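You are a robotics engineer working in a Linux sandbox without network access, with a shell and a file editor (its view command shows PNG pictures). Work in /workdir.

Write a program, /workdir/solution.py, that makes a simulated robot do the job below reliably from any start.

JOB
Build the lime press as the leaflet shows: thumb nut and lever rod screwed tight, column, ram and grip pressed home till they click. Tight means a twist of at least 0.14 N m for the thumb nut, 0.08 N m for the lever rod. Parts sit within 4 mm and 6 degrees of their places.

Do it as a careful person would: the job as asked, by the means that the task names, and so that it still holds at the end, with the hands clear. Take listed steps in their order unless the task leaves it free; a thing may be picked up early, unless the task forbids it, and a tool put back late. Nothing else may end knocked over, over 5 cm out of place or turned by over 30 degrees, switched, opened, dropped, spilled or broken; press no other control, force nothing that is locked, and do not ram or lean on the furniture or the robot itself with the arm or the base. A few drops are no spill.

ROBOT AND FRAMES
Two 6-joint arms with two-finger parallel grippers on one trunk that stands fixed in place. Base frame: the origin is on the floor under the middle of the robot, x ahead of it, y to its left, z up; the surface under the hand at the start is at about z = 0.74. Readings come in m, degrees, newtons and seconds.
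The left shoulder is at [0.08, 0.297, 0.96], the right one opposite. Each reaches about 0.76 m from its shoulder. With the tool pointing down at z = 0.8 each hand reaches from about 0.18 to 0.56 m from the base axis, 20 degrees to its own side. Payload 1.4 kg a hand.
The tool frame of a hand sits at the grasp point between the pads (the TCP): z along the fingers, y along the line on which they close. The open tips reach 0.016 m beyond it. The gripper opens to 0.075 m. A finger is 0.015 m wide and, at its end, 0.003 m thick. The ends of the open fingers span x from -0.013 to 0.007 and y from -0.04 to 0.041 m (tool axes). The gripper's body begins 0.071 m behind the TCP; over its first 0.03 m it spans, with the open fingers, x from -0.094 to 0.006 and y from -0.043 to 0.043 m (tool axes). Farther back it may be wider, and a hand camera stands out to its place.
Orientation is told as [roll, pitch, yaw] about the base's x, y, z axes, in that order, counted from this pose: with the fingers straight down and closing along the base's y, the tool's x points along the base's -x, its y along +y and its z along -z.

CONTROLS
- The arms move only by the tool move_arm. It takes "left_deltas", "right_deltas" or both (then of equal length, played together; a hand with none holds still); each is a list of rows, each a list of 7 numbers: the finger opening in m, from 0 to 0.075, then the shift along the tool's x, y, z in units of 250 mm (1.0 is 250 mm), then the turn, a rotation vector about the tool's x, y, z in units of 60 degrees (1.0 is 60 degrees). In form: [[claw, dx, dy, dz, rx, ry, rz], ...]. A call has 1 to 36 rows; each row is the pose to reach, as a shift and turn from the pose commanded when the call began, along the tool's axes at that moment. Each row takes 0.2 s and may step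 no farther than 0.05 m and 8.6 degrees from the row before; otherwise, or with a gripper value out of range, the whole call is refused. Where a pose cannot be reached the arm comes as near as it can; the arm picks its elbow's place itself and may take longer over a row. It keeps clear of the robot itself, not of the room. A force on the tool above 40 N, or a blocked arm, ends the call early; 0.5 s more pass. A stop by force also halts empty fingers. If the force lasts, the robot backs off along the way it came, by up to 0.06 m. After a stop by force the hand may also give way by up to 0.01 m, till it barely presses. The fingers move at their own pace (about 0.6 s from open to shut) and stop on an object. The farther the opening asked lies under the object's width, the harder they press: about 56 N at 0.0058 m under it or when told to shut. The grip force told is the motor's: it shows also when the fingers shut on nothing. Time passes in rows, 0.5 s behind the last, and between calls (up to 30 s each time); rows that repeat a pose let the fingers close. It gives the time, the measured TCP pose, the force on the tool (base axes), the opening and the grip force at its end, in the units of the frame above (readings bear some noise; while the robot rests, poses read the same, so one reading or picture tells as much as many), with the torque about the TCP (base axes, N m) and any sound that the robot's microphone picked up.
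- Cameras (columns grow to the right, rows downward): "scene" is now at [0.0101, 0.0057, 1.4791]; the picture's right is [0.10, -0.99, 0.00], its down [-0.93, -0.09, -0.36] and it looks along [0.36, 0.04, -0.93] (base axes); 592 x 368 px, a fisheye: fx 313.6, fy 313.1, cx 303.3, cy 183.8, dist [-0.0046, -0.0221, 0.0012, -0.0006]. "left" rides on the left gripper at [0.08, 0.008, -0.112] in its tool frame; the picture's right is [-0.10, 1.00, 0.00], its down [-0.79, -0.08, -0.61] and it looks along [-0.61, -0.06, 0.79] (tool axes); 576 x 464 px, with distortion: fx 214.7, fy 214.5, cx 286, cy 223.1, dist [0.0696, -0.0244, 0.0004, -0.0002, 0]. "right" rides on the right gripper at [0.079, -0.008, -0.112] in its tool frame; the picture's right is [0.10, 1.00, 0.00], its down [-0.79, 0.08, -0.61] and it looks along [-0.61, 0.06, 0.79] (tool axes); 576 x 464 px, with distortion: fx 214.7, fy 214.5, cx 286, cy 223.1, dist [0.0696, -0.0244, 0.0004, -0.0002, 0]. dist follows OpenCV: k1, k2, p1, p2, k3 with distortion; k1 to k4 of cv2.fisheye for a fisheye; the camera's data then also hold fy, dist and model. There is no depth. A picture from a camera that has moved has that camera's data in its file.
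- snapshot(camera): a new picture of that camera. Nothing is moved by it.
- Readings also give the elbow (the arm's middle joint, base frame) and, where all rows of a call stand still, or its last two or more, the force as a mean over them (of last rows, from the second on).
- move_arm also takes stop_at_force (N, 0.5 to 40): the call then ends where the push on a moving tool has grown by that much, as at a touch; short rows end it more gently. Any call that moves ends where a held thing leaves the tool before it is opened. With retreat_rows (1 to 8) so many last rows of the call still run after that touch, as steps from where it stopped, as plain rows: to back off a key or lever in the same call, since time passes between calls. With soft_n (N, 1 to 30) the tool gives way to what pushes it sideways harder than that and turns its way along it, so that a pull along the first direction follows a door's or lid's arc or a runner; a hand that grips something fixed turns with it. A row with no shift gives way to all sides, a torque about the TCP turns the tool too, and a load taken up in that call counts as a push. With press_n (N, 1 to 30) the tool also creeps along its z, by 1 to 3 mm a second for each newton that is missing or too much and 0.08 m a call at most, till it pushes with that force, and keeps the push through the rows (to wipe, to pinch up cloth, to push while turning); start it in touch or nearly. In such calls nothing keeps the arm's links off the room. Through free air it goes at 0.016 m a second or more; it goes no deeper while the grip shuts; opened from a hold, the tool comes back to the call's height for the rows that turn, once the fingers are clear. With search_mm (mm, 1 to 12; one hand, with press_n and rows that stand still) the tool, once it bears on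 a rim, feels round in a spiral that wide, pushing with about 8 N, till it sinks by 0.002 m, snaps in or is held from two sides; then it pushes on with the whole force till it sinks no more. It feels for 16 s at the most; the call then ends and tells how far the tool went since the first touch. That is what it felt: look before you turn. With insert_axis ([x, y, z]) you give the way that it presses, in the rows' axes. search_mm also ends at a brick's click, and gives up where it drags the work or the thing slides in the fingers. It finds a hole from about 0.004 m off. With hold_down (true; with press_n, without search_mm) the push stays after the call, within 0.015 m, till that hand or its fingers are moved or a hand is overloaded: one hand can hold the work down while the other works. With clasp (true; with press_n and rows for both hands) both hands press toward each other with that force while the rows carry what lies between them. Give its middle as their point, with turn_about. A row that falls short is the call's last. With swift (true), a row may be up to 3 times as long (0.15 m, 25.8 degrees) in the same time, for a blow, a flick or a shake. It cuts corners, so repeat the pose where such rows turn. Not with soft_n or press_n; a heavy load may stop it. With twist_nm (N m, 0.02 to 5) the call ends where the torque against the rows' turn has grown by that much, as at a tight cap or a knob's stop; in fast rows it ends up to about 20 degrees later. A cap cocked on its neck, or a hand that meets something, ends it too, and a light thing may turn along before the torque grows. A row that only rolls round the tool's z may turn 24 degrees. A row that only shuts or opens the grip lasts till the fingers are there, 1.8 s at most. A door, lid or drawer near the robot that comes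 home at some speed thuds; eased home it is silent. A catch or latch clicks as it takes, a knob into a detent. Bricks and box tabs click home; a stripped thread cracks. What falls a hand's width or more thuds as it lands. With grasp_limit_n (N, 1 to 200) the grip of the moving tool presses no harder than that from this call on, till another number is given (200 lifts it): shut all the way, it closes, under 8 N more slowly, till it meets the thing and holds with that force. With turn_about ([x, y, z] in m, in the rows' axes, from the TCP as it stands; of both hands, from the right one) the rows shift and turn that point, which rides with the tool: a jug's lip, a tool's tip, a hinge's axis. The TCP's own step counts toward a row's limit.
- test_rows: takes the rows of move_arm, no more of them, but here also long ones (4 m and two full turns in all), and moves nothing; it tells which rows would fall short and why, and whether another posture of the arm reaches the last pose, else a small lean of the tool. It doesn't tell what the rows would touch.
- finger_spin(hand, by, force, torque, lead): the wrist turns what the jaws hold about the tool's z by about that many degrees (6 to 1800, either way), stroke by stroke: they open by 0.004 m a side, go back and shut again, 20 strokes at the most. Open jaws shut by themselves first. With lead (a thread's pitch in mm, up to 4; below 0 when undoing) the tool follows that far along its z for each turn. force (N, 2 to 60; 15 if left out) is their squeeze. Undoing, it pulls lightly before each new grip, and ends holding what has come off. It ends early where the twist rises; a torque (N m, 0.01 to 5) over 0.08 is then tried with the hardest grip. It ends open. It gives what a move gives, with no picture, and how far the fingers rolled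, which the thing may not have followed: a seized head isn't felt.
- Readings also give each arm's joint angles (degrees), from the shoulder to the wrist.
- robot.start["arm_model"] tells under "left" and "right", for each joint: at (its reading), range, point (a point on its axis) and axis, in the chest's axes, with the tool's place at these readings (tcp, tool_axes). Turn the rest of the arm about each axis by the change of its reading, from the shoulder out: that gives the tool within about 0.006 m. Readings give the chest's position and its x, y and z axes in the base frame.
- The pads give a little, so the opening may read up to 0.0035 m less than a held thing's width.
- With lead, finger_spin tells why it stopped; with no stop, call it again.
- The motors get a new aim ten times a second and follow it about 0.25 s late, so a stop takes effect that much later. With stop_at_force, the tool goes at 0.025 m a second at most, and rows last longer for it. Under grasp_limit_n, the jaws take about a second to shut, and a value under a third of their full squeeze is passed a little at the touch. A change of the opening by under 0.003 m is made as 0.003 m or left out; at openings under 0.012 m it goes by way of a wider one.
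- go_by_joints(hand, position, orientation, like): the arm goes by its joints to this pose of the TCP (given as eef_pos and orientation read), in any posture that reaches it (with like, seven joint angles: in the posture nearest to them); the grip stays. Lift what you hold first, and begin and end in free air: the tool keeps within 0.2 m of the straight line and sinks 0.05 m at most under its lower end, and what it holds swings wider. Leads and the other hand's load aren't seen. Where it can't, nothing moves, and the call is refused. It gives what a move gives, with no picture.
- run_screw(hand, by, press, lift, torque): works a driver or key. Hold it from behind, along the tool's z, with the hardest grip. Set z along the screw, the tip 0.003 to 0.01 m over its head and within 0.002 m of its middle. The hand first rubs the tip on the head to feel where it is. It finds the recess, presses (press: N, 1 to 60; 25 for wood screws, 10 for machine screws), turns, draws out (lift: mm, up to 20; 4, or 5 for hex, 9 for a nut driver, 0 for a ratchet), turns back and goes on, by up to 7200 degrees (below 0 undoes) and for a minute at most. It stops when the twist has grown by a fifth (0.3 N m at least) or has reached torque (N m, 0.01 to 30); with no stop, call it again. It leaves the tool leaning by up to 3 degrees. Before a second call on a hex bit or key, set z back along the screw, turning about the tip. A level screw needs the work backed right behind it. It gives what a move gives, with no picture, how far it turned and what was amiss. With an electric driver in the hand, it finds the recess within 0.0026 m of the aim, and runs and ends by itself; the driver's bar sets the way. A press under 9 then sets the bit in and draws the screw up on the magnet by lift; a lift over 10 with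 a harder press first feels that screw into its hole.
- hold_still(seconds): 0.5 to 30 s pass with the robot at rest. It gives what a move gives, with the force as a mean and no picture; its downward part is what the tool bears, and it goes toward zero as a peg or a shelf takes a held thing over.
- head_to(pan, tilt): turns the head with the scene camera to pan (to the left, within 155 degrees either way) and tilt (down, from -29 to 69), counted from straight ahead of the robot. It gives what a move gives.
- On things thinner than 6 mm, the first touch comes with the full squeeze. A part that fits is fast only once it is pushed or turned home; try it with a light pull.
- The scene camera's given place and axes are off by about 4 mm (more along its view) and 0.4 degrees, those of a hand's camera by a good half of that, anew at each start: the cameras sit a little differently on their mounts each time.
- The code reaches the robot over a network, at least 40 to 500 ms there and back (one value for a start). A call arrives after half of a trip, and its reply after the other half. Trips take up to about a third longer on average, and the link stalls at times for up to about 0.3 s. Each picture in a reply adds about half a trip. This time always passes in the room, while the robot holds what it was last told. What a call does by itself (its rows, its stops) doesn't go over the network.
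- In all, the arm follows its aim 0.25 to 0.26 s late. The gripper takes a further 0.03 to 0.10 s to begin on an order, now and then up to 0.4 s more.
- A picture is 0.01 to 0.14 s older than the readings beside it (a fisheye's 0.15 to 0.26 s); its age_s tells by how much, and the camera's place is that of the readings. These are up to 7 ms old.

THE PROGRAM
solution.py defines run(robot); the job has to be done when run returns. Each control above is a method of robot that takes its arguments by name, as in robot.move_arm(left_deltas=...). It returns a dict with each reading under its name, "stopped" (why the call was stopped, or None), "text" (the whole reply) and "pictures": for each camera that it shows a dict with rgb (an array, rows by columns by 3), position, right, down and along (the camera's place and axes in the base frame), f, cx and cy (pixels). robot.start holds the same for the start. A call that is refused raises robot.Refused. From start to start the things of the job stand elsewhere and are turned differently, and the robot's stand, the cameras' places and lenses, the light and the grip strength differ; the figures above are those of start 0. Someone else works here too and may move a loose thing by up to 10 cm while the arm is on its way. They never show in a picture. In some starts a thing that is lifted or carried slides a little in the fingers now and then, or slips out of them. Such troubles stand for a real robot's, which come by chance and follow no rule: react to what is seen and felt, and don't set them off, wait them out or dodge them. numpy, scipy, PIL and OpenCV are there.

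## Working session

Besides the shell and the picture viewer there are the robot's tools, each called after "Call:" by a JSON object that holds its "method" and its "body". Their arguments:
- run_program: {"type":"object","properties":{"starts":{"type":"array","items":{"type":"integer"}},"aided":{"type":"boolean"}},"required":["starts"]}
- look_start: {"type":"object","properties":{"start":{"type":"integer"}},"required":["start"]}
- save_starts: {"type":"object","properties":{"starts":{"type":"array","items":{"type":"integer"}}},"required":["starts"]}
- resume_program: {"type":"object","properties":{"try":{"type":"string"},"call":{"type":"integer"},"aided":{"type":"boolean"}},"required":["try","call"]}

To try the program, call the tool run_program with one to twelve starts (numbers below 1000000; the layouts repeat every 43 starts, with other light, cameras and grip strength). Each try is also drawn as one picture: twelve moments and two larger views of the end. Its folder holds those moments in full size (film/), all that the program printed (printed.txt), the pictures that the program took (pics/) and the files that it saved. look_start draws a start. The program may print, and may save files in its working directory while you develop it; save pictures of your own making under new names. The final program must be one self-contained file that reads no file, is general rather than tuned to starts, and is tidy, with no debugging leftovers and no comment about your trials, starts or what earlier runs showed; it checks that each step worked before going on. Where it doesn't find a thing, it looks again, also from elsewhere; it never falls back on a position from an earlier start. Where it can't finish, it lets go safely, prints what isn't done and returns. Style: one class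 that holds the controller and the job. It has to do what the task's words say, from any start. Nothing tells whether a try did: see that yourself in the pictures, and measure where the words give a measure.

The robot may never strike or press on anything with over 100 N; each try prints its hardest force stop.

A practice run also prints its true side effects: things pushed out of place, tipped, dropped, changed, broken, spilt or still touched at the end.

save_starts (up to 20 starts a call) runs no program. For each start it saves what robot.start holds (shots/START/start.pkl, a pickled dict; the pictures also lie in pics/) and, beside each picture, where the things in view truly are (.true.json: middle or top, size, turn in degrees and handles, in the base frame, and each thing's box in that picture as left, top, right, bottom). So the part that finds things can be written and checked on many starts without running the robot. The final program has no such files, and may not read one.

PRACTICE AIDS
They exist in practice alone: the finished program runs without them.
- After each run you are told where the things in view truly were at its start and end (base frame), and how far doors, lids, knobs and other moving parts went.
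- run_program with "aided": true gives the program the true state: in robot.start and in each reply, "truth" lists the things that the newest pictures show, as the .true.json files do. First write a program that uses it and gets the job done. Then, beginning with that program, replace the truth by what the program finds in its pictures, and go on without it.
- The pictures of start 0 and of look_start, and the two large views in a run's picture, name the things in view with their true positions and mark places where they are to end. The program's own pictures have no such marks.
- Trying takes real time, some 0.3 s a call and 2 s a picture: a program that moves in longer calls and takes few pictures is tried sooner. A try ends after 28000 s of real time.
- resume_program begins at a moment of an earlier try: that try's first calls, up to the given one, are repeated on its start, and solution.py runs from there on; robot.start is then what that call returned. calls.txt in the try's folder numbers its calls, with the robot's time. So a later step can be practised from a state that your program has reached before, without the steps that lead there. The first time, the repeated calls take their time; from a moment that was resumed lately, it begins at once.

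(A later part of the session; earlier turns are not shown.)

Call:
{"method": "run_program", "body": {"starts": [143,138,129,134,135,136,137,139,141,142,144,145], "aided": true}}

```text
start 143: the program ran to its end; ended at 1928 s after 902 calls; force stops 0; side effects: none; picture: runs/033_start143/film.png
truly, at the start (base frame, m): juice cup middle [0.383, 0.01, 0.767], turned 85.0 degrees; ring arm middle [0.508, 0.434, 0.757], turned -97.0 degrees; funnel middle [0.553, -0.081, 0.784], turned -85.0 degrees; strainer cone middle [0.299, 0.281, 0.752], turned -165.0 degrees; pressing dome middle [0.377, -0.197, 0.76], turned 71.0 degrees; spacer sleeve middle [0.289, 0.21, 0.759], turned -76.0 degrees; gear head middle [0.435, 0.307, 0.756], turned -179.0 degrees; square column middle [0.547, -0.015, 0.853], turned -85.0 degrees; thumb nut middle [0.617, 0.242, 0.749], turned 106.0 degrees; ram middle [0.558, -0.135, 0.797], turned -85.0 degrees; lever rod middle [0.562, -0.175, 0.803], turned -85.0 degrees; lever grip middle [0.41, -0.116, 0.752], turned 11.0 degrees; press base middle [0.495, 0.13, 0.764], turned -90.0 degrees
truly, at the end (base frame, m): juice cup middle [0.47, 0.131, 0.787], turned -155.0 degrees; ring arm middle [0.499, 0.131, 0.856], turned -90.0 degrees; funnel middle [0.471, 0.131, 0.841], turned 2.0 degrees; strainer cone middle [0.471, 0.131, 0.867], turned 106.0 degrees; pressing dome middle [0.471, 0.131, 0.878], turned 147.0 degrees; gear head middle [0.509, 0.119, 0.927], turned -90.0 degrees; square column middle [0.545, 0.13, 0.859], turned -90.0 degrees; thumb nut middle [0.545, 0.13, 0.953], turned 141.0 degrees; ram middle [0.47, 0.131, 0.929], turned 0.0 degrees; lever rod middle [0.503, 0.103,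 0.972], turned 48.0 degrees; lever grip middle [0.503, 0.102, 1.007], turned -171.0 degrees
{'sleeve': 'lift', 'gear head': 'lift', 'rod': 'lift'}

built 12 troubles 3

start 138: the program ran to its end; ended at 949 s after 381 calls; force stops 0; side effects: none; picture: runs/033_start138/film.png
truly, at the start (base frame, m): juice cup middle [0.338, 0.305, 0.767], turned 97.0 degrees; ring arm middle [0.661, 0.398, 0.757], turned -176.0 degrees; funnel middle [0.593, -0.088, 0.784], turned -80.0 degrees; strainer cone middle [0.314, 0.178, 0.752], turned 149.0 degrees; pressing dome middle [0.372, 0.002, 0.76], turned -154.0 degrees; spacer sleeve middle [0.386, -0.073, 0.759], turned 10.0 degrees; gear head middle [0.485, 0.358, 0.756], turned -31.0 degrees; square column middle [0.581, -0.023, 0.853], turned -80.0 degrees; thumb nut middle [0.286, -0.054, 0.749], turned -93.0 degrees; ram middle [0.603, -0.141, 0.797], turned -80.0 degrees; lever rod middle [0.61, -0.181, 0.803], turned -80.0 degrees; lever grip middle [0.531, -0.12, 0.752], turned 129.0 degrees; press base middle [0.495, 0.13, 0.764], turned -90.0 degrees
truly, at the end (base frame, m): juice cup middle [0.338, 0.305, 0.767], turned 97.0 degrees; ring arm middle [0.661, 0.398, 0.757], turned -176.0 degrees; funnel middle [0.593, -0.085, 0.784], turned -80.0 degrees; strainer cone middle [0.313, 0.177, 0.752], turned 149.0 degrees; pressing dome middle [0.353, 0.024, 0.76], turned -155.0 degrees; spacer sleeve middle [0.385, -0.08, 0.759], turned 8.0 degrees; gear head middle [0.485, 0.358, 0.756], turned -31.0 degrees; square column middle [0.676, -0.017, 0.752], turned 108.0 degrees; thumb nut middle [0.286, -0.054, 0.749], turned -93.0 degrees; ram middle [0.603, -0.138, 0.797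], turned -84.0 degrees; lever rod middle [0.612, -0.177, 0.803], turned -68.0 degrees; lever grip middle [0.319, -0.21, 0.752], turned -7.0 degrees; parts holder middle [0.594, -0.091, 0.767], turned -79.0 degrees; press base middle [0.495, 0.13, 0.764], turned -90.0 degrees
{'column': 'carry', 'strainer': 'lift', 'dome': 'lift', 'sleeve': 'lift', 'ram': 'carry', 'rod': 'carry', 'grip': 'lift'}
CRASH
built 0 troubles 7

start 129: the program ran to its end; ended at 2475 s after 1137 calls; force stops 0; side effects: none; picture: runs/033_start129/film.png
truly, at the start (base frame, m): juice cup middle [0.267, 0.058, 0.767], turned -174.0 degrees; ring arm middle [0.465, 0.171, 0.757], turned 47.0 degrees; funnel middle [0.46, -0.33, 0.784], turned -94.0 degrees; strainer cone middle [0.299, 0.305, 0.752], turned 76.0 degrees; pressing dome middle [0.222, -0.294, 0.76], turned 103.0 degrees; spacer sleeve middle [0.22, 0.182, 0.759], turned 22.0 degrees; gear head middle [0.452, 0.318, 0.756], turned -138.0 degrees; square column middle [0.464, -0.264, 0.853], turned -94.0 degrees; thumb nut middle [0.434, -0.184, 0.749], turned -33.0 degrees; ram middle [0.456, -0.383, 0.797], turned -94.0 degrees; lever rod middle [0.454, -0.423, 0.803], turned -94.0 degrees; lever grip middle [0.305, -0.304, 0.752], turned -88.0 degrees; parts holder middle [0.459, -0.336, 0.767], turned -94.0 degrees; press base middle [0.395, -0.07, 0.764], turned -90.0 degrees; leaflet middle [0.681, 0.079, 0.873], turned -86.0 degrees; crank middle [0.449, 0.518, 0.762], turned -82.0 degrees
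truly, at the end (base frame, m): juice cup middle [0.37, -0.07, 0.787], turned 67.0 degrees; ring arm middle [0.399, -0.07, 0.856], turned -90.0 degrees; funnel middle [0.371, -0.071, 0.841], turned -16.0 degrees; strainer cone middle [0.37, -0.071, 0.867], turned 0.0 degrees; pressing dome middle [0.371, -0.071, 0.878], turned 74.0 degrees; spacer sleeve middle [0.445, -0.07, 0.893], turned -90.0 degrees; gear head middle [0.409, -0.081, 0.927], turned -90.0 degrees; square column middle [0.445, -0.07, 0.859], turned -180.0 degrees; thumb nut middle [0.445, -0.07, 0.953], turned -72.0 degrees; ram middle [0.37, -0.071, 0.929], turned -23.0 degrees; lever rod middle [0.404, -0.097, 0.972], turned -42.0 degrees; lever grip middle [0.403, -0.098, 1.006], turned 70.0 degrees; crank middle [0.449, 0.518, 0.762], turned -82.0 degrees; bearing block middle [0.45, 0.625, 0.752], turned -84.0 degrees; bearing block middle [0.45, 0.68, 0.752], turned -96.0 degrees; steel comb middle [0.549, 0.617, 0.781], turned -90.0 degrees
{'column': 'carry', 'dome': 'lift', 'nut': 'carry', 'ram': 'carry', 'rod': 'lift', 'grip': 'lift'}

built 12 troubles 8

start 134: the program ran to its end; ended at 3107 s after 1133 calls; force stops 0; side effects: none; picture: runs/033_start134/film.png
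truly, at the start (base frame, m): juice cup middle [0.365, 0.201, 0.767], turned 155.0 degrees; ring arm middle [0.497, 0.173, 0.757], turned 99.0 degrees; funnel middle [0.415, -0.234, 0.784], turned -73.0 degrees; strainer cone middle [0.265, 0.254, 0.752], turned 76.0 degrees; pressing dome middle [0.55, -0.317, 0.76], turned 85.0 degrees; spacer sleeve middle [0.264, -0.066, 0.759], turned -79.0 degrees; gear head middle [0.392, 0.364, 0.756], turned -175.0 degrees; square column middle [0.396, -0.171, 0.853], turned -73.0 degrees; thumb nut middle [0.285, 0.153, 0.749], turned -17.0 degrees; ram middle [0.431, -0.285, 0.797], turned -73.0 degrees; lever rod middle [0.442, -0.324, 0.803], turned -73.0 degrees; lever grip middle [0.548, -0.171, 0.752], turned 33.0 degrees; parts holder middle [0.417, -0.239, 0.767], turned -73.0 degrees; press base middle [0.445, -0.02, 0.764], turned -90.0 degrees
truly, at the end (base frame, m): juice cup middle [0.419, -0.02, 0.787], turned 110.0 degrees; ring arm middle [0.449, -0.02, 0.856], turned -90.0 degrees; funnel middle [0.421, -0.02, 0.841], turned 0.0 degrees; strainer cone middle [0.421, -0.02, 0.867], turned 16.0 degrees; pressing dome middle [0.422, -0.021, 0.878], turned 100.0 degrees; gear head middle [0.459, -0.031, 0.927], turned -90.0 degrees; square column middle [0.495, -0.02, 0.859], turned 0.0 degrees; thumb nut middle [0.495, -0.02, 0.953], turned -91.0 degrees; ram middle [0.477, -0.264, 0.756], turned -109.0 degrees; lever rod middle [0.442, -0.325, 0.803], turned -60.0 degrees; lever grip middle [0.265, 0.146, 0.752], turned -179.0 degrees; press base middle [0.445, -0.02, 0.764], turned -90.0 degrees; parts holder middle [0.419, -0.241, 0.767], turned -75.0 degrees
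{'column': 'lift', 'ring arm': 'carry', 'strainer': 'lift', 'sleeve': 'carry', 'ram': 'carry', 'rod': 'carry', 'grip': 'lift'}
Giving up, because neither hand can bring the ram to its place. Not fitted: ram, rod, grip
CRASH
built 9 troubles 18

start 135: the program ran to its end; ended at 2282 s after 1208 calls; force stops 0; side effects: lp funnel is still touched; picture: runs/033_start135/film.png
truly, at the start (base frame, m): juice cup middle [0.214, 0.119, 0.767], turned 52.0 degrees; ring arm middle [0.522, 0.335, 0.757], turned 178.0 degrees; funnel middle [0.485, -0.08, 0.784], turned -87.0 degrees; strainer cone middle [0.243, 0.284, 0.752], turned -125.0 degrees; pressing dome middle [0.262, -0.048, 0.76], turned 64.0 degrees; spacer sleeve middle [0.336, 0.243, 0.759], turned 32.0 degrees; gear head middle [0.385, 0.425, 0.756], turned 1.0 degrees; square column middle [0.482, -0.014, 0.853], turned -87.0 degrees; thumb nut middle [0.523, 0.06, 0.749], turned -11.0 degrees; ram middle [0.488, -0.134, 0.797], turned -87.0 degrees; lever rod middle [0.49, -0.174, 0.803], turned -87.0 degrees; lever grip middle [0.392, -0.025, 0.752], turned 137.0 degrees; press base middle [0.395, 0.13, 0.764], turned -90.0 degrees; parts holder middle [0.485, -0.086, 0.767], turned -87.0 degrees; crank middle [0.449, 0.718, 0.762], turned -82.0 degrees
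truly, at the end (base frame, m): juice cup middle [0.369, 0.13, 0.787], turned -113.0 degrees; ring arm middle [0.399, 0.13, 0.856], turned -90.0 degrees; funnel middle [0.19, 0.546, 1.055], turned 5.0 degrees; strainer cone middle [0.243, 0.284, 0.752], turned -125.0 degrees; pressing dome middle [0.284, -0.035, 0.76], turned 64.0 degrees; spacer sleeve middle [0.328, 0.223, 0.753], turned -74.0 degrees; gear head middle [0.385, 0.425, 0.756], turned 1.0 degrees; square column middle [0.445, 0.13, 0.859], turned -90.0 degrees; thumb nut middle [0.523, 0.06, 0.749], turned -11.0 degrees; ram middle [0.488, -0.135, 0.797], turned -96.0 degrees; lever rod middle [0.489, -0.175, 0.803], turned -87.0 degrees; lever grip middle [0.392, -0.025, 0.752], turned 137.0 degrees; parts holder middle [0.484, -0.087, 0.767], turned -87.0 degrees; leaflet middle [0.706, 0.075, 0.873], turned -86.0 degrees; press base middle [0.395, 0.13, 0.764], turned -90.0 degrees; crank middle [0.449, 0.718, 0.762], turned -82.0 degrees
{'funnel': 'carry', 'dome': 'carry', 'sleeve': 'lift', 'ram': 'carry'}
Giving up, because the funnel does not find its way in. Not fitted: funnel, strainer, dome, sleeve, gear head, nut, ram, rod, grip
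Failed fetch sleeve the fingers do not get round the sleeve
built 3 troubles 27

start 136: the program ran to its end; ended at 1771 s after 554 calls; force stops 0; side effects: none; picture: runs/033_start136/film.png
truly, at the start (base frame, m): juice cup middle [0.338, 0.085, 0.767], turned -39.0 degrees; ring arm middle [0.508, 0.291, 0.757], turned 1.0 degrees; funnel middle [0.542, -0.161, 0.784], turned -98.0 degrees; strainer cone middle [0.599, 0.32, 0.752], turned -156.0 degrees; pressing dome middle [0.717, -0.228, 0.76], turned 36.0 degrees; spacer sleeve middle [0.316, 0.435, 0.759], turned -144.0 degrees; gear head middle [0.356, 0.306, 0.756], turned -113.0 degrees; square column middle [0.551, -0.096, 0.853], turned -98.0 degrees; thumb nut middle [0.432, 0.214, 0.749], turned -164.0 degrees; ram middle [0.534, -0.215, 0.797], turned -98.0 degrees; lever rod middle [0.529, -0.255, 0.803], turned -98.0 degrees; lever grip middle [0.356, -0.139, 0.752], turned 163.0 degrees; press base middle [0.495, 0.08, 0.764], turned -90.0 degrees; parts holder middle [0.541, -0.167, 0.767], turned -98.0 degrees
truly, at the end (base frame, m): juice cup middle [0.469, 0.08, 0.787], turned -173.0 degrees; ring arm middle [0.499, 0.079, 0.857], turned -88.0 degrees; funnel middle [0.535, -0.133, 0.789], turned -83.0 degrees; strainer cone middle [0.599, 0.32, 0.752], turned -156.0 degrees; pressing dome middle [0.717, -0.228, 0.76], turned 36.0 degrees; spacer sleeve middle [0.316, 0.435, 0.759], turned -144.0 degrees; gear head middle [0.356, 0.306, 0.756], turned -113.0 degrees; square column middle [0.545, 0.08, 0.859], turned -90.0 degrees; thumb nut middle [0.432, 0.214, 0.749], turned -164.0 degrees; ram middle [0.534, -0.214, 0.797], turned -98.0 degrees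; lever rod middle [0.529, -0.254, 0.803], turned -98.0 degrees; lever grip middle [0.364, -0.118, 0.752], turned 77.0 degrees; parts holder middle [0.541, -0.167, 0.767], turned -98.0 degrees; press base middle [0.495, 0.08, 0.764], turned -90.0 degrees
{'funnel': 'carry', 'grip': 'lift'}
Giving up, because the fingers missed the funnel. Not fitted: funnel, strainer, dome, sleeve, gear head, nut, ram, rod, grip
built 3 troubles 8

start 137: the program ran to its end; ended at 1600 s after 488 calls; force stops 0; side effects: none; picture: runs/033_start137/film.png
truly, at the start (base frame, m): juice cup middle [0.324, 0.086, 0.767], turned 10.0 degrees; ring arm middle [0.671, 0.323, 0.757], turned -27.0 degrees; funnel middle [0.563, -0.131, 0.784], turned -111.0 degrees; strainer cone middle [0.485, 0.419, 0.752], turned 43.0 degrees; pressing dome middle [0.43, -0.231, 0.76], turned 24.0 degrees; spacer sleeve middle [0.643, 0.099, 0.759], turned -35.0 degrees; gear head middle [0.437, 0.255, 0.756], turned 12.0 degrees; square column middle [0.587, -0.069, 0.853], turned -111.0 degrees; thumb nut middle [0.338, 0.19, 0.749], turned -135.0 degrees; ram middle [0.544, -0.181, 0.797], turned -111.0 degrees; lever rod middle [0.53, -0.218, 0.803], turned -111.0 degrees; lever grip middle [0.315, -0.129, 0.752], turned 19.0 degrees; press base middle [0.495, 0.08, 0.764], turned -90.0 degrees; parts holder middle [0.561, -0.136, 0.767], turned -111.0 degrees
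truly, at the end (base frame, m): juice cup middle [0.469, 0.081, 0.787], turned 131.0 degrees; ring arm middle [0.591, 0.183, 0.767], turned -69.0 degrees; funnel middle [0.563, -0.13, 0.784], turned -122.0 degrees; strainer cone middle [0.485, 0.419, 0.752], turned 43.0 degrees; pressing dome middle [0.349, -0.263, 0.758], turned 175.0 degrees; spacer sleeve middle [0.649, 0.096, 0.759], turned -35.0 degrees; gear head middle [0.437, 0.255, 0.756], turned 12.0 degrees; square column middle [0.545, 0.08, 0.859], turned -90.0 degrees; thumb nut middle [0.338, 0.19, 0.749], turned -135.0 degrees; ram middle [0.543, -0.181, 0.797], turned -124.0 degrees; lever rod middle [0.529, -0.219, 0.803], turned -109.0 degrees; lever grip middle [0.315, -0.129, 0.752], turned 19.0 degrees; parts holder middle [0.558, -0.136, 0.767], turned -109.0 degrees; press base middle [0.495, 0.08, 0.764], turned -90.0 degrees; leaflet middle [0.788, 0.012, 0.873], turned -93.0 degrees
{'column': 'lift', 'ring arm': 'carry', 'funnel': 'lift', 'dome': 'lift', 'sleeve': 'carry', 'ram': 'carry'}
Giving up, because neither hand can bring the ring arm to its place. Not fitted: ring arm, funnel, strainer, dome, sleeve, gear head, nut, ram, rod, g
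built 2 troubles 13

start 139: the program ran to its end; ended at 2247 s after 988 calls; force stops 0; side effects: none; picture: runs/033_start139/film.png
truly, at the start (base frame, m): juice cup middle [0.237, 0.116, 0.767], turned -71.0 degrees; ring arm middle [0.424, 0.119, 0.757], turned -84.0 degrees; funnel middle [0.49, -0.22, 0.784], turned -78.0 degrees; strainer cone middle [0.283, 0.259, 0.752], turned -21.0 degrees; pressing dome middle [0.377, -0.191, 0.76], turned -134.0 degrees; spacer sleeve middle [0.276, 0.19, 0.759], turned 69.0 degrees; gear head middle [0.423, 0.311, 0.756], turned 140.0 degrees; square column middle [0.476, -0.156, 0.853], turned -78.0 degrees; thumb nut middle [0.25, -0.068, 0.749], turned 104.0 degrees; ram middle [0.502, -0.273, 0.797], turned -78.0 degrees; lever rod middle [0.51, -0.312, 0.803], turned -78.0 degrees; lever grip middle [0.252, -0.327, 0.752], turned -23.0 degrees; parts holder middle [0.492, -0.226, 0.767], turned -78.0 degrees; crank middle [0.449, 0.568, 0.762], turned -82.0 degrees; press base middle [0.395, -0.02, 0.764], turned -90.0 degrees; steel comb middle [0.549, 0.553, 0.781], turned -90.0 degrees
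truly, at the end (base frame, m): juice cup middle [0.37, -0.021, 0.787], turned 91.0 degrees; ring arm middle [0.399, -0.02, 0.856], turned -90.0 degrees; funnel middle [0.371, -0.02, 0.841], turned -13.0 degrees; strainer cone middle [0.371, -0.02, 0.867], turned -81.0 degrees; pressing dome middle [0.371, -0.02, 0.878], turned -149.0 degrees; spacer sleeve middle [0.445, -0.02, 0.893], turned 0.0 degrees; gear head middle [0.409, -0.031, 0.927], turned -90.0 degrees; square column middle [0.445, -0.02, 0.859], turned -90.0 degrees; thumb nut middle [0.445, -0.02, 0.953], turned -159.0 degrees; ram middle [0.37, -0.02, 0.929], turned 28.0 degrees; lever rod middle [0.404, -0.047, 0.972], turned -89.0 degrees; lever grip middle [0.403, -0.048, 1.006], turned -72.0 degrees; crank middle [0.449, 0.568, 0.762], turned -82.0 degrees; bearing block middle [0.45, 0.675, 0.752], turned -84.0 degrees; bearing block middle [0.45, 0.73, 0.752], turned -96.0 degrees; steel comb middle [0.549, 0.553, 0.781], turned -90.0 degrees
{'column': 'lift', 'cup': 'lift', 'ring arm': 'lift', 'strainer': 'lift', 'dome': 'carry', 'nut': 'lift', 'ram': 'carry'}

built 12 troubles 8

start 141: the program ran to its end; ended at 1971 s after 1026 calls; force stops 0; side effects: none; picture: runs/033_start141/film.png
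truly, at the start (base frame, m): juice cup middle [0.227, 0.141, 0.767], turned -70.0 degrees; ring arm middle [0.606, 0.369, 0.757], turned 80.0 degrees; funnel middle [0.458, -0.151, 0.784], turned -88.0 degrees; strainer cone middle [0.264, 0.351, 0.752], turned 83.0 degrees; pressing dome middle [0.351, -0.208, 0.76], turned 128.0 degrees; spacer sleeve middle [0.468, 0.296, 0.759], turned 96.0 degrees; gear head middle [0.34, 0.483, 0.756], turned -178.0 degrees; square column middle [0.456, -0.085, 0.853], turned -88.0 degrees; thumb nut middle [0.536, 0.144, 0.749], turned -96.0 degrees; ram middle [0.459, -0.205, 0.797], turned -88.0 degrees; lever rod middle [0.46, -0.245, 0.803], turned -88.0 degrees; lever grip middle [0.358, -0.038, 0.752], turned -100.0 degrees; press base middle [0.395, 0.13, 0.764], turned -90.0 degrees; parts holder middle [0.458, -0.157, 0.767], turned -88.0 degrees
truly, at the end (base frame, m): juice cup middle [0.369, 0.13, 0.787], turned 106.0 degrees; ring arm middle [0.399, 0.13, 0.856], turned -90.0 degrees; funnel middle [0.37, 0.13, 0.841], turned -61.0 degrees; strainer cone middle [0.37, 0.13, 0.867], turned -7.0 degrees; pressing dome middle [0.371, 0.131, 0.878], turned -143.0 degrees; gear head middle [0.409, 0.12, 0.927], turned -90.0 degrees; square column middle [0.445, 0.13, 0.859], turned 0.0 degrees; thumb nut middle [0.445, 0.13, 0.953], turned -6.0 degrees; ram middle [0.369, 0.131, 0.929], turned -45.0 degrees; lever rod middle [0.404, 0.104, 0.973], turned -137.0 degrees; lever grip middle [0.403, 0.104, 1.007], turned -65.0 degrees; crank middle [0.449, 0.718, 0.762], turned -82.0 degrees
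{'cup': 'lift', 'gear head': 'lift', 'ram': 'lift'}

built 12 troubles 4

start 142: the program ran to its end; ended at 998 s after 396 calls; force stops 0; side effects: none; picture: runs/033_start142/film.png
truly, at the start (base frame, m): juice cup middle [0.447, 0.161, 0.767], turned 158.0 degrees; ring arm middle [0.469, 0.295, 0.757], turned 8.0 degrees; funnel middle [0.457, -0.277, 0.784], turned -89.0 degrees; strainer cone middle [0.219, 0.205, 0.752], turned 53.0 degrees; pressing dome middle [0.612, -0.348, 0.76], turned 115.0 degrees; spacer sleeve middle [0.298, 0.163, 0.759], turned 43.0 degrees; gear head middle [0.221, 0.059, 0.756], turned -78.0 degrees; square column middle [0.456, -0.211, 0.853], turned -89.0 degrees; thumb nut middle [0.299, -0.177, 0.749], turned 127.0 degrees; ram middle [0.459, -0.331, 0.797], turned -89.0 degrees; lever rod middle [0.46, -0.371, 0.803], turned -89.0 degrees; lever grip middle [0.605, -0.229, 0.752], turned -105.0 degrees; press base middle [0.395, -0.02, 0.764], turned -90.0 degrees; parts holder middle [0.458, -0.283, 0.767], turned -89.0 degrees
truly, at the end (base frame, m): juice cup middle [0.447, 0.161, 0.767], turned 159.0 degrees; ring arm middle [0.438, 0.373, 0.757], turned 5.0 degrees; funnel middle [0.457, -0.276, 0.784], turned -89.0 degrees; strainer cone middle [0.281, 0.397, 0.752], turned -29.0 degrees; pressing dome middle [0.374, 0.242, 0.758], turned 141.0 degrees; spacer sleeve middle [0.308, 0.259, 0.753], turned 163.0 degrees; gear head middle [0.221, 0.059, 0.756], turned -78.0 degrees; square column middle [0.351, -0.213, 0.774], turned -88.0 degrees; thumb nut middle [0.299, -0.177, 0.749], turned 127.0 degrees; ram middle [0.459, -0.331, 0.797], turned -98.0 degrees; lever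 rod middle [0.488, -0.428, 0.749], turned 44.0 degrees; lever grip middle [0.605, -0.229, 0.752], turned -105.0 degrees; parts holder middle [0.457, -0.282, 0.767], turned -89.0 degrees; crank middle [0.449, 0.568, 0.762], turned -82.0 degrees; press base middle [0.395, -0.02, 0.764], turned -90.0 degrees; bearing block middle [0.45, 0.675, 0.752], turned -84.0 degrees
{'column': 'lift', 'cup': 'lift', 'ring arm': 'carry', 'dome': 'lift', 'sleeve': 'carry', 'rod': 'carry'}
CRASH
built 0 troubles 7

start 144: the program ran to its end; ended at 2358 s after 1033 calls; force stops 0; side effects: none; picture: runs/033_start144/film.png
truly, at the start (base frame, m): juice cup middle [0.352, -0.185, 0.767], turned 168.0 degrees; ring arm middle [0.337, 0.207, 0.757], turned -58.0 degrees; funnel middle [0.54, -0.227, 0.784], turned -94.0 degrees; strainer cone middle [0.339, 0.339, 0.752], turned 177.0 degrees; pressing dome middle [0.67, -0.255, 0.76], turned 5.0 degrees; spacer sleeve middle [0.329, 0.099, 0.759], turned -134.0 degrees; gear head middle [0.47, 0.293, 0.756], turned 5.0 degrees; square column middle [0.545, -0.161, 0.853], turned -94.0 degrees; thumb nut middle [0.342, -0.076, 0.749], turned -10.0 degrees; ram middle [0.536, -0.281, 0.797], turned -94.0 degrees; lever rod middle [0.534, -0.321, 0.803], turned -94.0 degrees; lever grip middle [0.414, -0.401, 0.752], turned 13.0 degrees; press base middle [0.495, -0.02, 0.764], turned -90.0 degrees; parts holder middle [0.54, -0.233, 0.767], turned -94.0 degrees; leaflet middle [0.744, 0.049, 0.873], turned -84.0 degrees
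truly, at the end (base frame, m): juice cup middle [0.469, -0.02, 0.787], turned -133.0 degrees; ring arm middle [0.499, -0.02, 0.856], turned -89.0 degrees; funnel middle [0.47, -0.021, 0.841], turned -149.0 degrees; strainer cone middle [0.47, -0.021, 0.867], turned 147.0 degrees; pressing dome middle [0.471, -0.02, 0.878], turned 4.0 degrees; gear head middle [0.509, -0.031, 0.927], turned -90.0 degrees; square column middle [0.545, -0.02, 0.859], turned -89.0 degrees; thumb nut middle [0.545, -0.02, 0.953], turned -81.0 degrees; ram middle [0.47, -0.02, 0.929], turned -151.0 degrees; lever rod middle [0.504, -0.047, 0.972], turned -158.0 degrees; lever grip middle [0.503, -0.048, 1.007], turned -128.0 degrees; crank middle [0.549, 0.568, 0.762], turned -82.0 degrees
{'ring arm': 'lift', 'gear head': 'lift', 'nut': 'lift', 'ram': 'lift', 'rod': 'carry'}

built 12 troubles 8

start 145: the program ran to its end; ended at 2060 s after 1002 calls; force stops 0; side effects: none; picture: runs/033_start145/film.png
truly, at the start (base frame, m): juice cup middle [0.22, -0.123, 0.767], turned -19.0 degrees; ring arm middle [0.485, 0.152, 0.757], turned -112.0 degrees; funnel middle [0.427, -0.238, 0.784], turned -78.0 degrees; strainer cone middle [0.229, 0.308, 0.752], turned 21.0 degrees; pressing dome middle [0.587, -0.27, 0.76], turned -168.0 degrees; spacer sleeve middle [0.367, 0.22, 0.759], turned 52.0 degrees; gear head middle [0.266, 0.104, 0.756], turned 107.0 degrees; square column middle [0.413, -0.173, 0.853], turned -78.0 degrees; thumb nut middle [0.224, 0.028, 0.749], turned -164.0 degrees; ram middle [0.439, -0.291, 0.797], turned -78.0 degrees; lever rod middle [0.447, -0.33, 0.803], turned -78.0 degrees; lever grip middle [0.31, -0.198, 0.752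], turned 79.0 degrees; press base middle [0.395, -0.02, 0.764], turned -90.0 degrees; parts holder middle [0.428, -0.244, 0.767], turned -78.0 degrees; leaflet middle [0.719, 0.011, 0.873], turned -79.0 degrees
truly, at the end (base frame, m): juice cup middle [0.369, -0.02, 0.787], turned 161.0 degrees; ring arm middle [0.399, -0.02, 0.856], turned -90.0 degrees; funnel middle [0.371, -0.02, 0.841], turned -179.0 degrees; strainer cone middle [0.37, -0.02, 0.867], turned 95.0 degrees; pressing dome middle [0.371, -0.02, 0.878], turned -79.0 degrees; spacer sleeve middle [0.445, -0.02, 0.893], turned 0.0 degrees; gear head middle [0.409, -0.031, 0.927], turned -90.0 degrees; square column middle [0.445, -0.02, 0.859], turned 0.0 degrees; thumb nut middle [0.445, -0.02, 0.953], turned 111.0 degrees; ram middle [0.37, -0.02, 0.929], turned 45.0 degrees; lever rod middle [0.404, -0.047, 0.972], turned 47.0 degrees; lever grip middle [0.403, -0.048, 1.006], turned -65.0 degrees; crank middle [0.449, 0.568, 0.762], turned -82.0 degrees; bearing block middle [0.45, 0.675, 0.752], turned -84.0 degrees; bearing block middle [0.45, 0.73, 0.752], turned -96.0 degrees; steel comb middle [0.549, 0.553, 0.781], turned -90.0 degrees
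{'column': 'carry', 'cup': 'lift', 'ring arm': 'carry', 'funnel': 'lift', 'sleeve': 'lift', 'rod': 'lift'}

built 12 troubles 6
```

```bash
cd /workdir && ls && ls runs | tail -20 && for s in 138 142 134; do echo == $s; grep -n -A25 Traceback runs/033_start$s/log.txt | cut -c1-200 | head -60; grep -n -A25 Traceback runs/033_start$s/printed.txt | cut -c1-200 | head -60; done
```

```text
__pycache__
bak
dev
pics
runs
shots
solution.py
src
start0
tmp
032_start138
032_start140
032_start143
032_start146
032_start147
032_start86
032_start98
032_start99
033_start129
033_start134
033_start135
033_start136
033_start137
033_start138
033_start139
033_start141
033_start142
033_start143
033_start144
033_start145
== 138
9:Traceback (most recent call last):
10-  File "solution.py", line 2290, in run
11-    try: s.build()
12-         ~~~~~~~^^
13-  File "solution.py", line 2131, in build
14-    self.persist(self.install, name)
15-    ~~~~~~~~~~~~^^^^^^^^^^^^^^^^^^^^
16-  File "solution.py", line 2105, in persist
17-    return step(*arguments)
18-  File "solution.py", line 2267, in install
19-    super().install(name); s.save(name)
20-    ~~~~~~~~~~~~~~~^^^^^^
21-  File "solution.py", line 2044, in install
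22-    arm = next((arm for arm in self.arms.values() if arm.held), None) or self.fetch(name)
23-                                                                         ~~~~~~~~~~^^^^^^
24-  File "solution.py", line 1762, in fetch
25-    self.search(self.carrier(name))
26-    ~~~~~~~~~~~^^^^^^^^^^^^^^^^^^^^
27-  File "solution.py", line 2230, in search
28-    log('   search', name, s.robot.n, s.error(name)); s.save('search'); super().search(name); log('   found', s.error(name), 'tilt %.0f' % (tilt_of(s.things[name]) / DEG), 'true tilt', s.robot.trut
29-                                                                        ~~~~~~~~~~~~~~^^^^^^
30-  File "solution.py", line 1455, in search
31-    near = guesses + [guess for view in views for guess in self.guesses(view, name)]
32-                                                           ~~~~~~~~~~~~^^^^^^^^^^^^
33-  File "solution.py", line 1317, in guesses
34-    trials = [(*overlay(view, patch, shown, form, upright(0, 0, 0, yaw * DEG) @ rest, MATERIAL[name]), yaw)
== 142
15:Traceback (most recent call last):
16-  File "solution.py", line 2290, in run
17-    try: s.build()
18-         ~~~~~~~^^
19-  File "solution.py", line 2131, in build
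20-    self.persist(self.install, name)
21-    ~~~~~~~~~~~~^^^^^^^^^^^^^^^^^^^^
22-  File "solution.py", line 2105, in persist
23-    return step(*arguments)
24-  File "solution.py", line 2267, in install
25-    super().install(name); s.save(name)
26-    ~~~~~~~~~~~~~~~^^^^^^
27-  File "solution.py", line 2044, in install
28-    arm = next((arm for arm in self.arms.values() if arm.held), None) or self.fetch(name)
29-                                                                         ~~~~~~~~~~^^^^^^
30-  File "solution.py", line 1762, in fetch
31-    self.search(self.carrier(name))
32-    ~~~~~~~~~~~^^^^^^^^^^^^^^^^^^^^
33-  File "solution.py", line 2230, in search
34-    log('   search', name, s.robot.n, s.error(name)); s.save('search'); super().search(name); log('   found', s.error(name), 'tilt %.0f' % (tilt_of(s.things[name]) / DEG), 'true tilt', s.robot.trut
35-                                                                        ~~~~~~~~~~~~~~^^^^^^
36-  File "solution.py", line 1455, in search
37-    near = guesses + [guess for view in views for guess in self.guesses(view, name)]
38-                                                           ~~~~~~~~~~~~^^^^^^^^^^^^
39-  File "solution.py", line 1317, in guesses
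40-    trials = [(*overlay(view, patch, shown, form, upright(0, 0, 0, yaw * DEG) @ rest, MATERIAL[name]), yaw)
== 134
288:Traceback (most recent call last):
289-  File "solution.py", line 2294, in run
290-    log('#### fetch only', n); arm = s.persist(s.fetch, n) if s.drops.update({n: 'lift'}) is None else None
291-                                     ~~~~~~~~~^^^^^^^^^^^^
292-  File "solution.py", line 2105, in persist
293-    return step(*arguments)
294-  File "solution.py", line 1763, in fetch
295-    plan = self.plan(name, early)
296-  File "solution.py", line 2234, in plan
297-    t = time.process_time(); p = super().plan(name, early)
298-                                 ~~~~~~~~~~~~^^^^^^^^^^^^^
299-  File "solution.py", line 1629, in plan
300-    holds, source = self.holds(name), self.things[name]
301-                    ~~~~~~~~~~^^^^^^
302-  File "solution.py", line 1489, in holds
303-    spec, found, lying = PARTS[name], [], tilt_of(self.things[name]) > 0.3
304-                                                  ~~~~~~~~~~~^^^^^^
305-KeyError: 'rod'
306-
307-#### fetch only grip
308---- grip  right (0, 300, 0) score 2.8 stop None cpu 0.3 t 2890.6
309-   part 1029 grip error [1.6 -1.1 -0.4] -> [0.4 -0.5 -0.7] P39/375 gr59/71 P39/375 gr43/78
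310-!!! trouble 1044 INJECTED lift grip z 58
311-== state trouble 1044 t 2916.5
312-   search grip 1047 [9.4 -24.5 -0.7]
313-== state search 1047 t 2922.2
```

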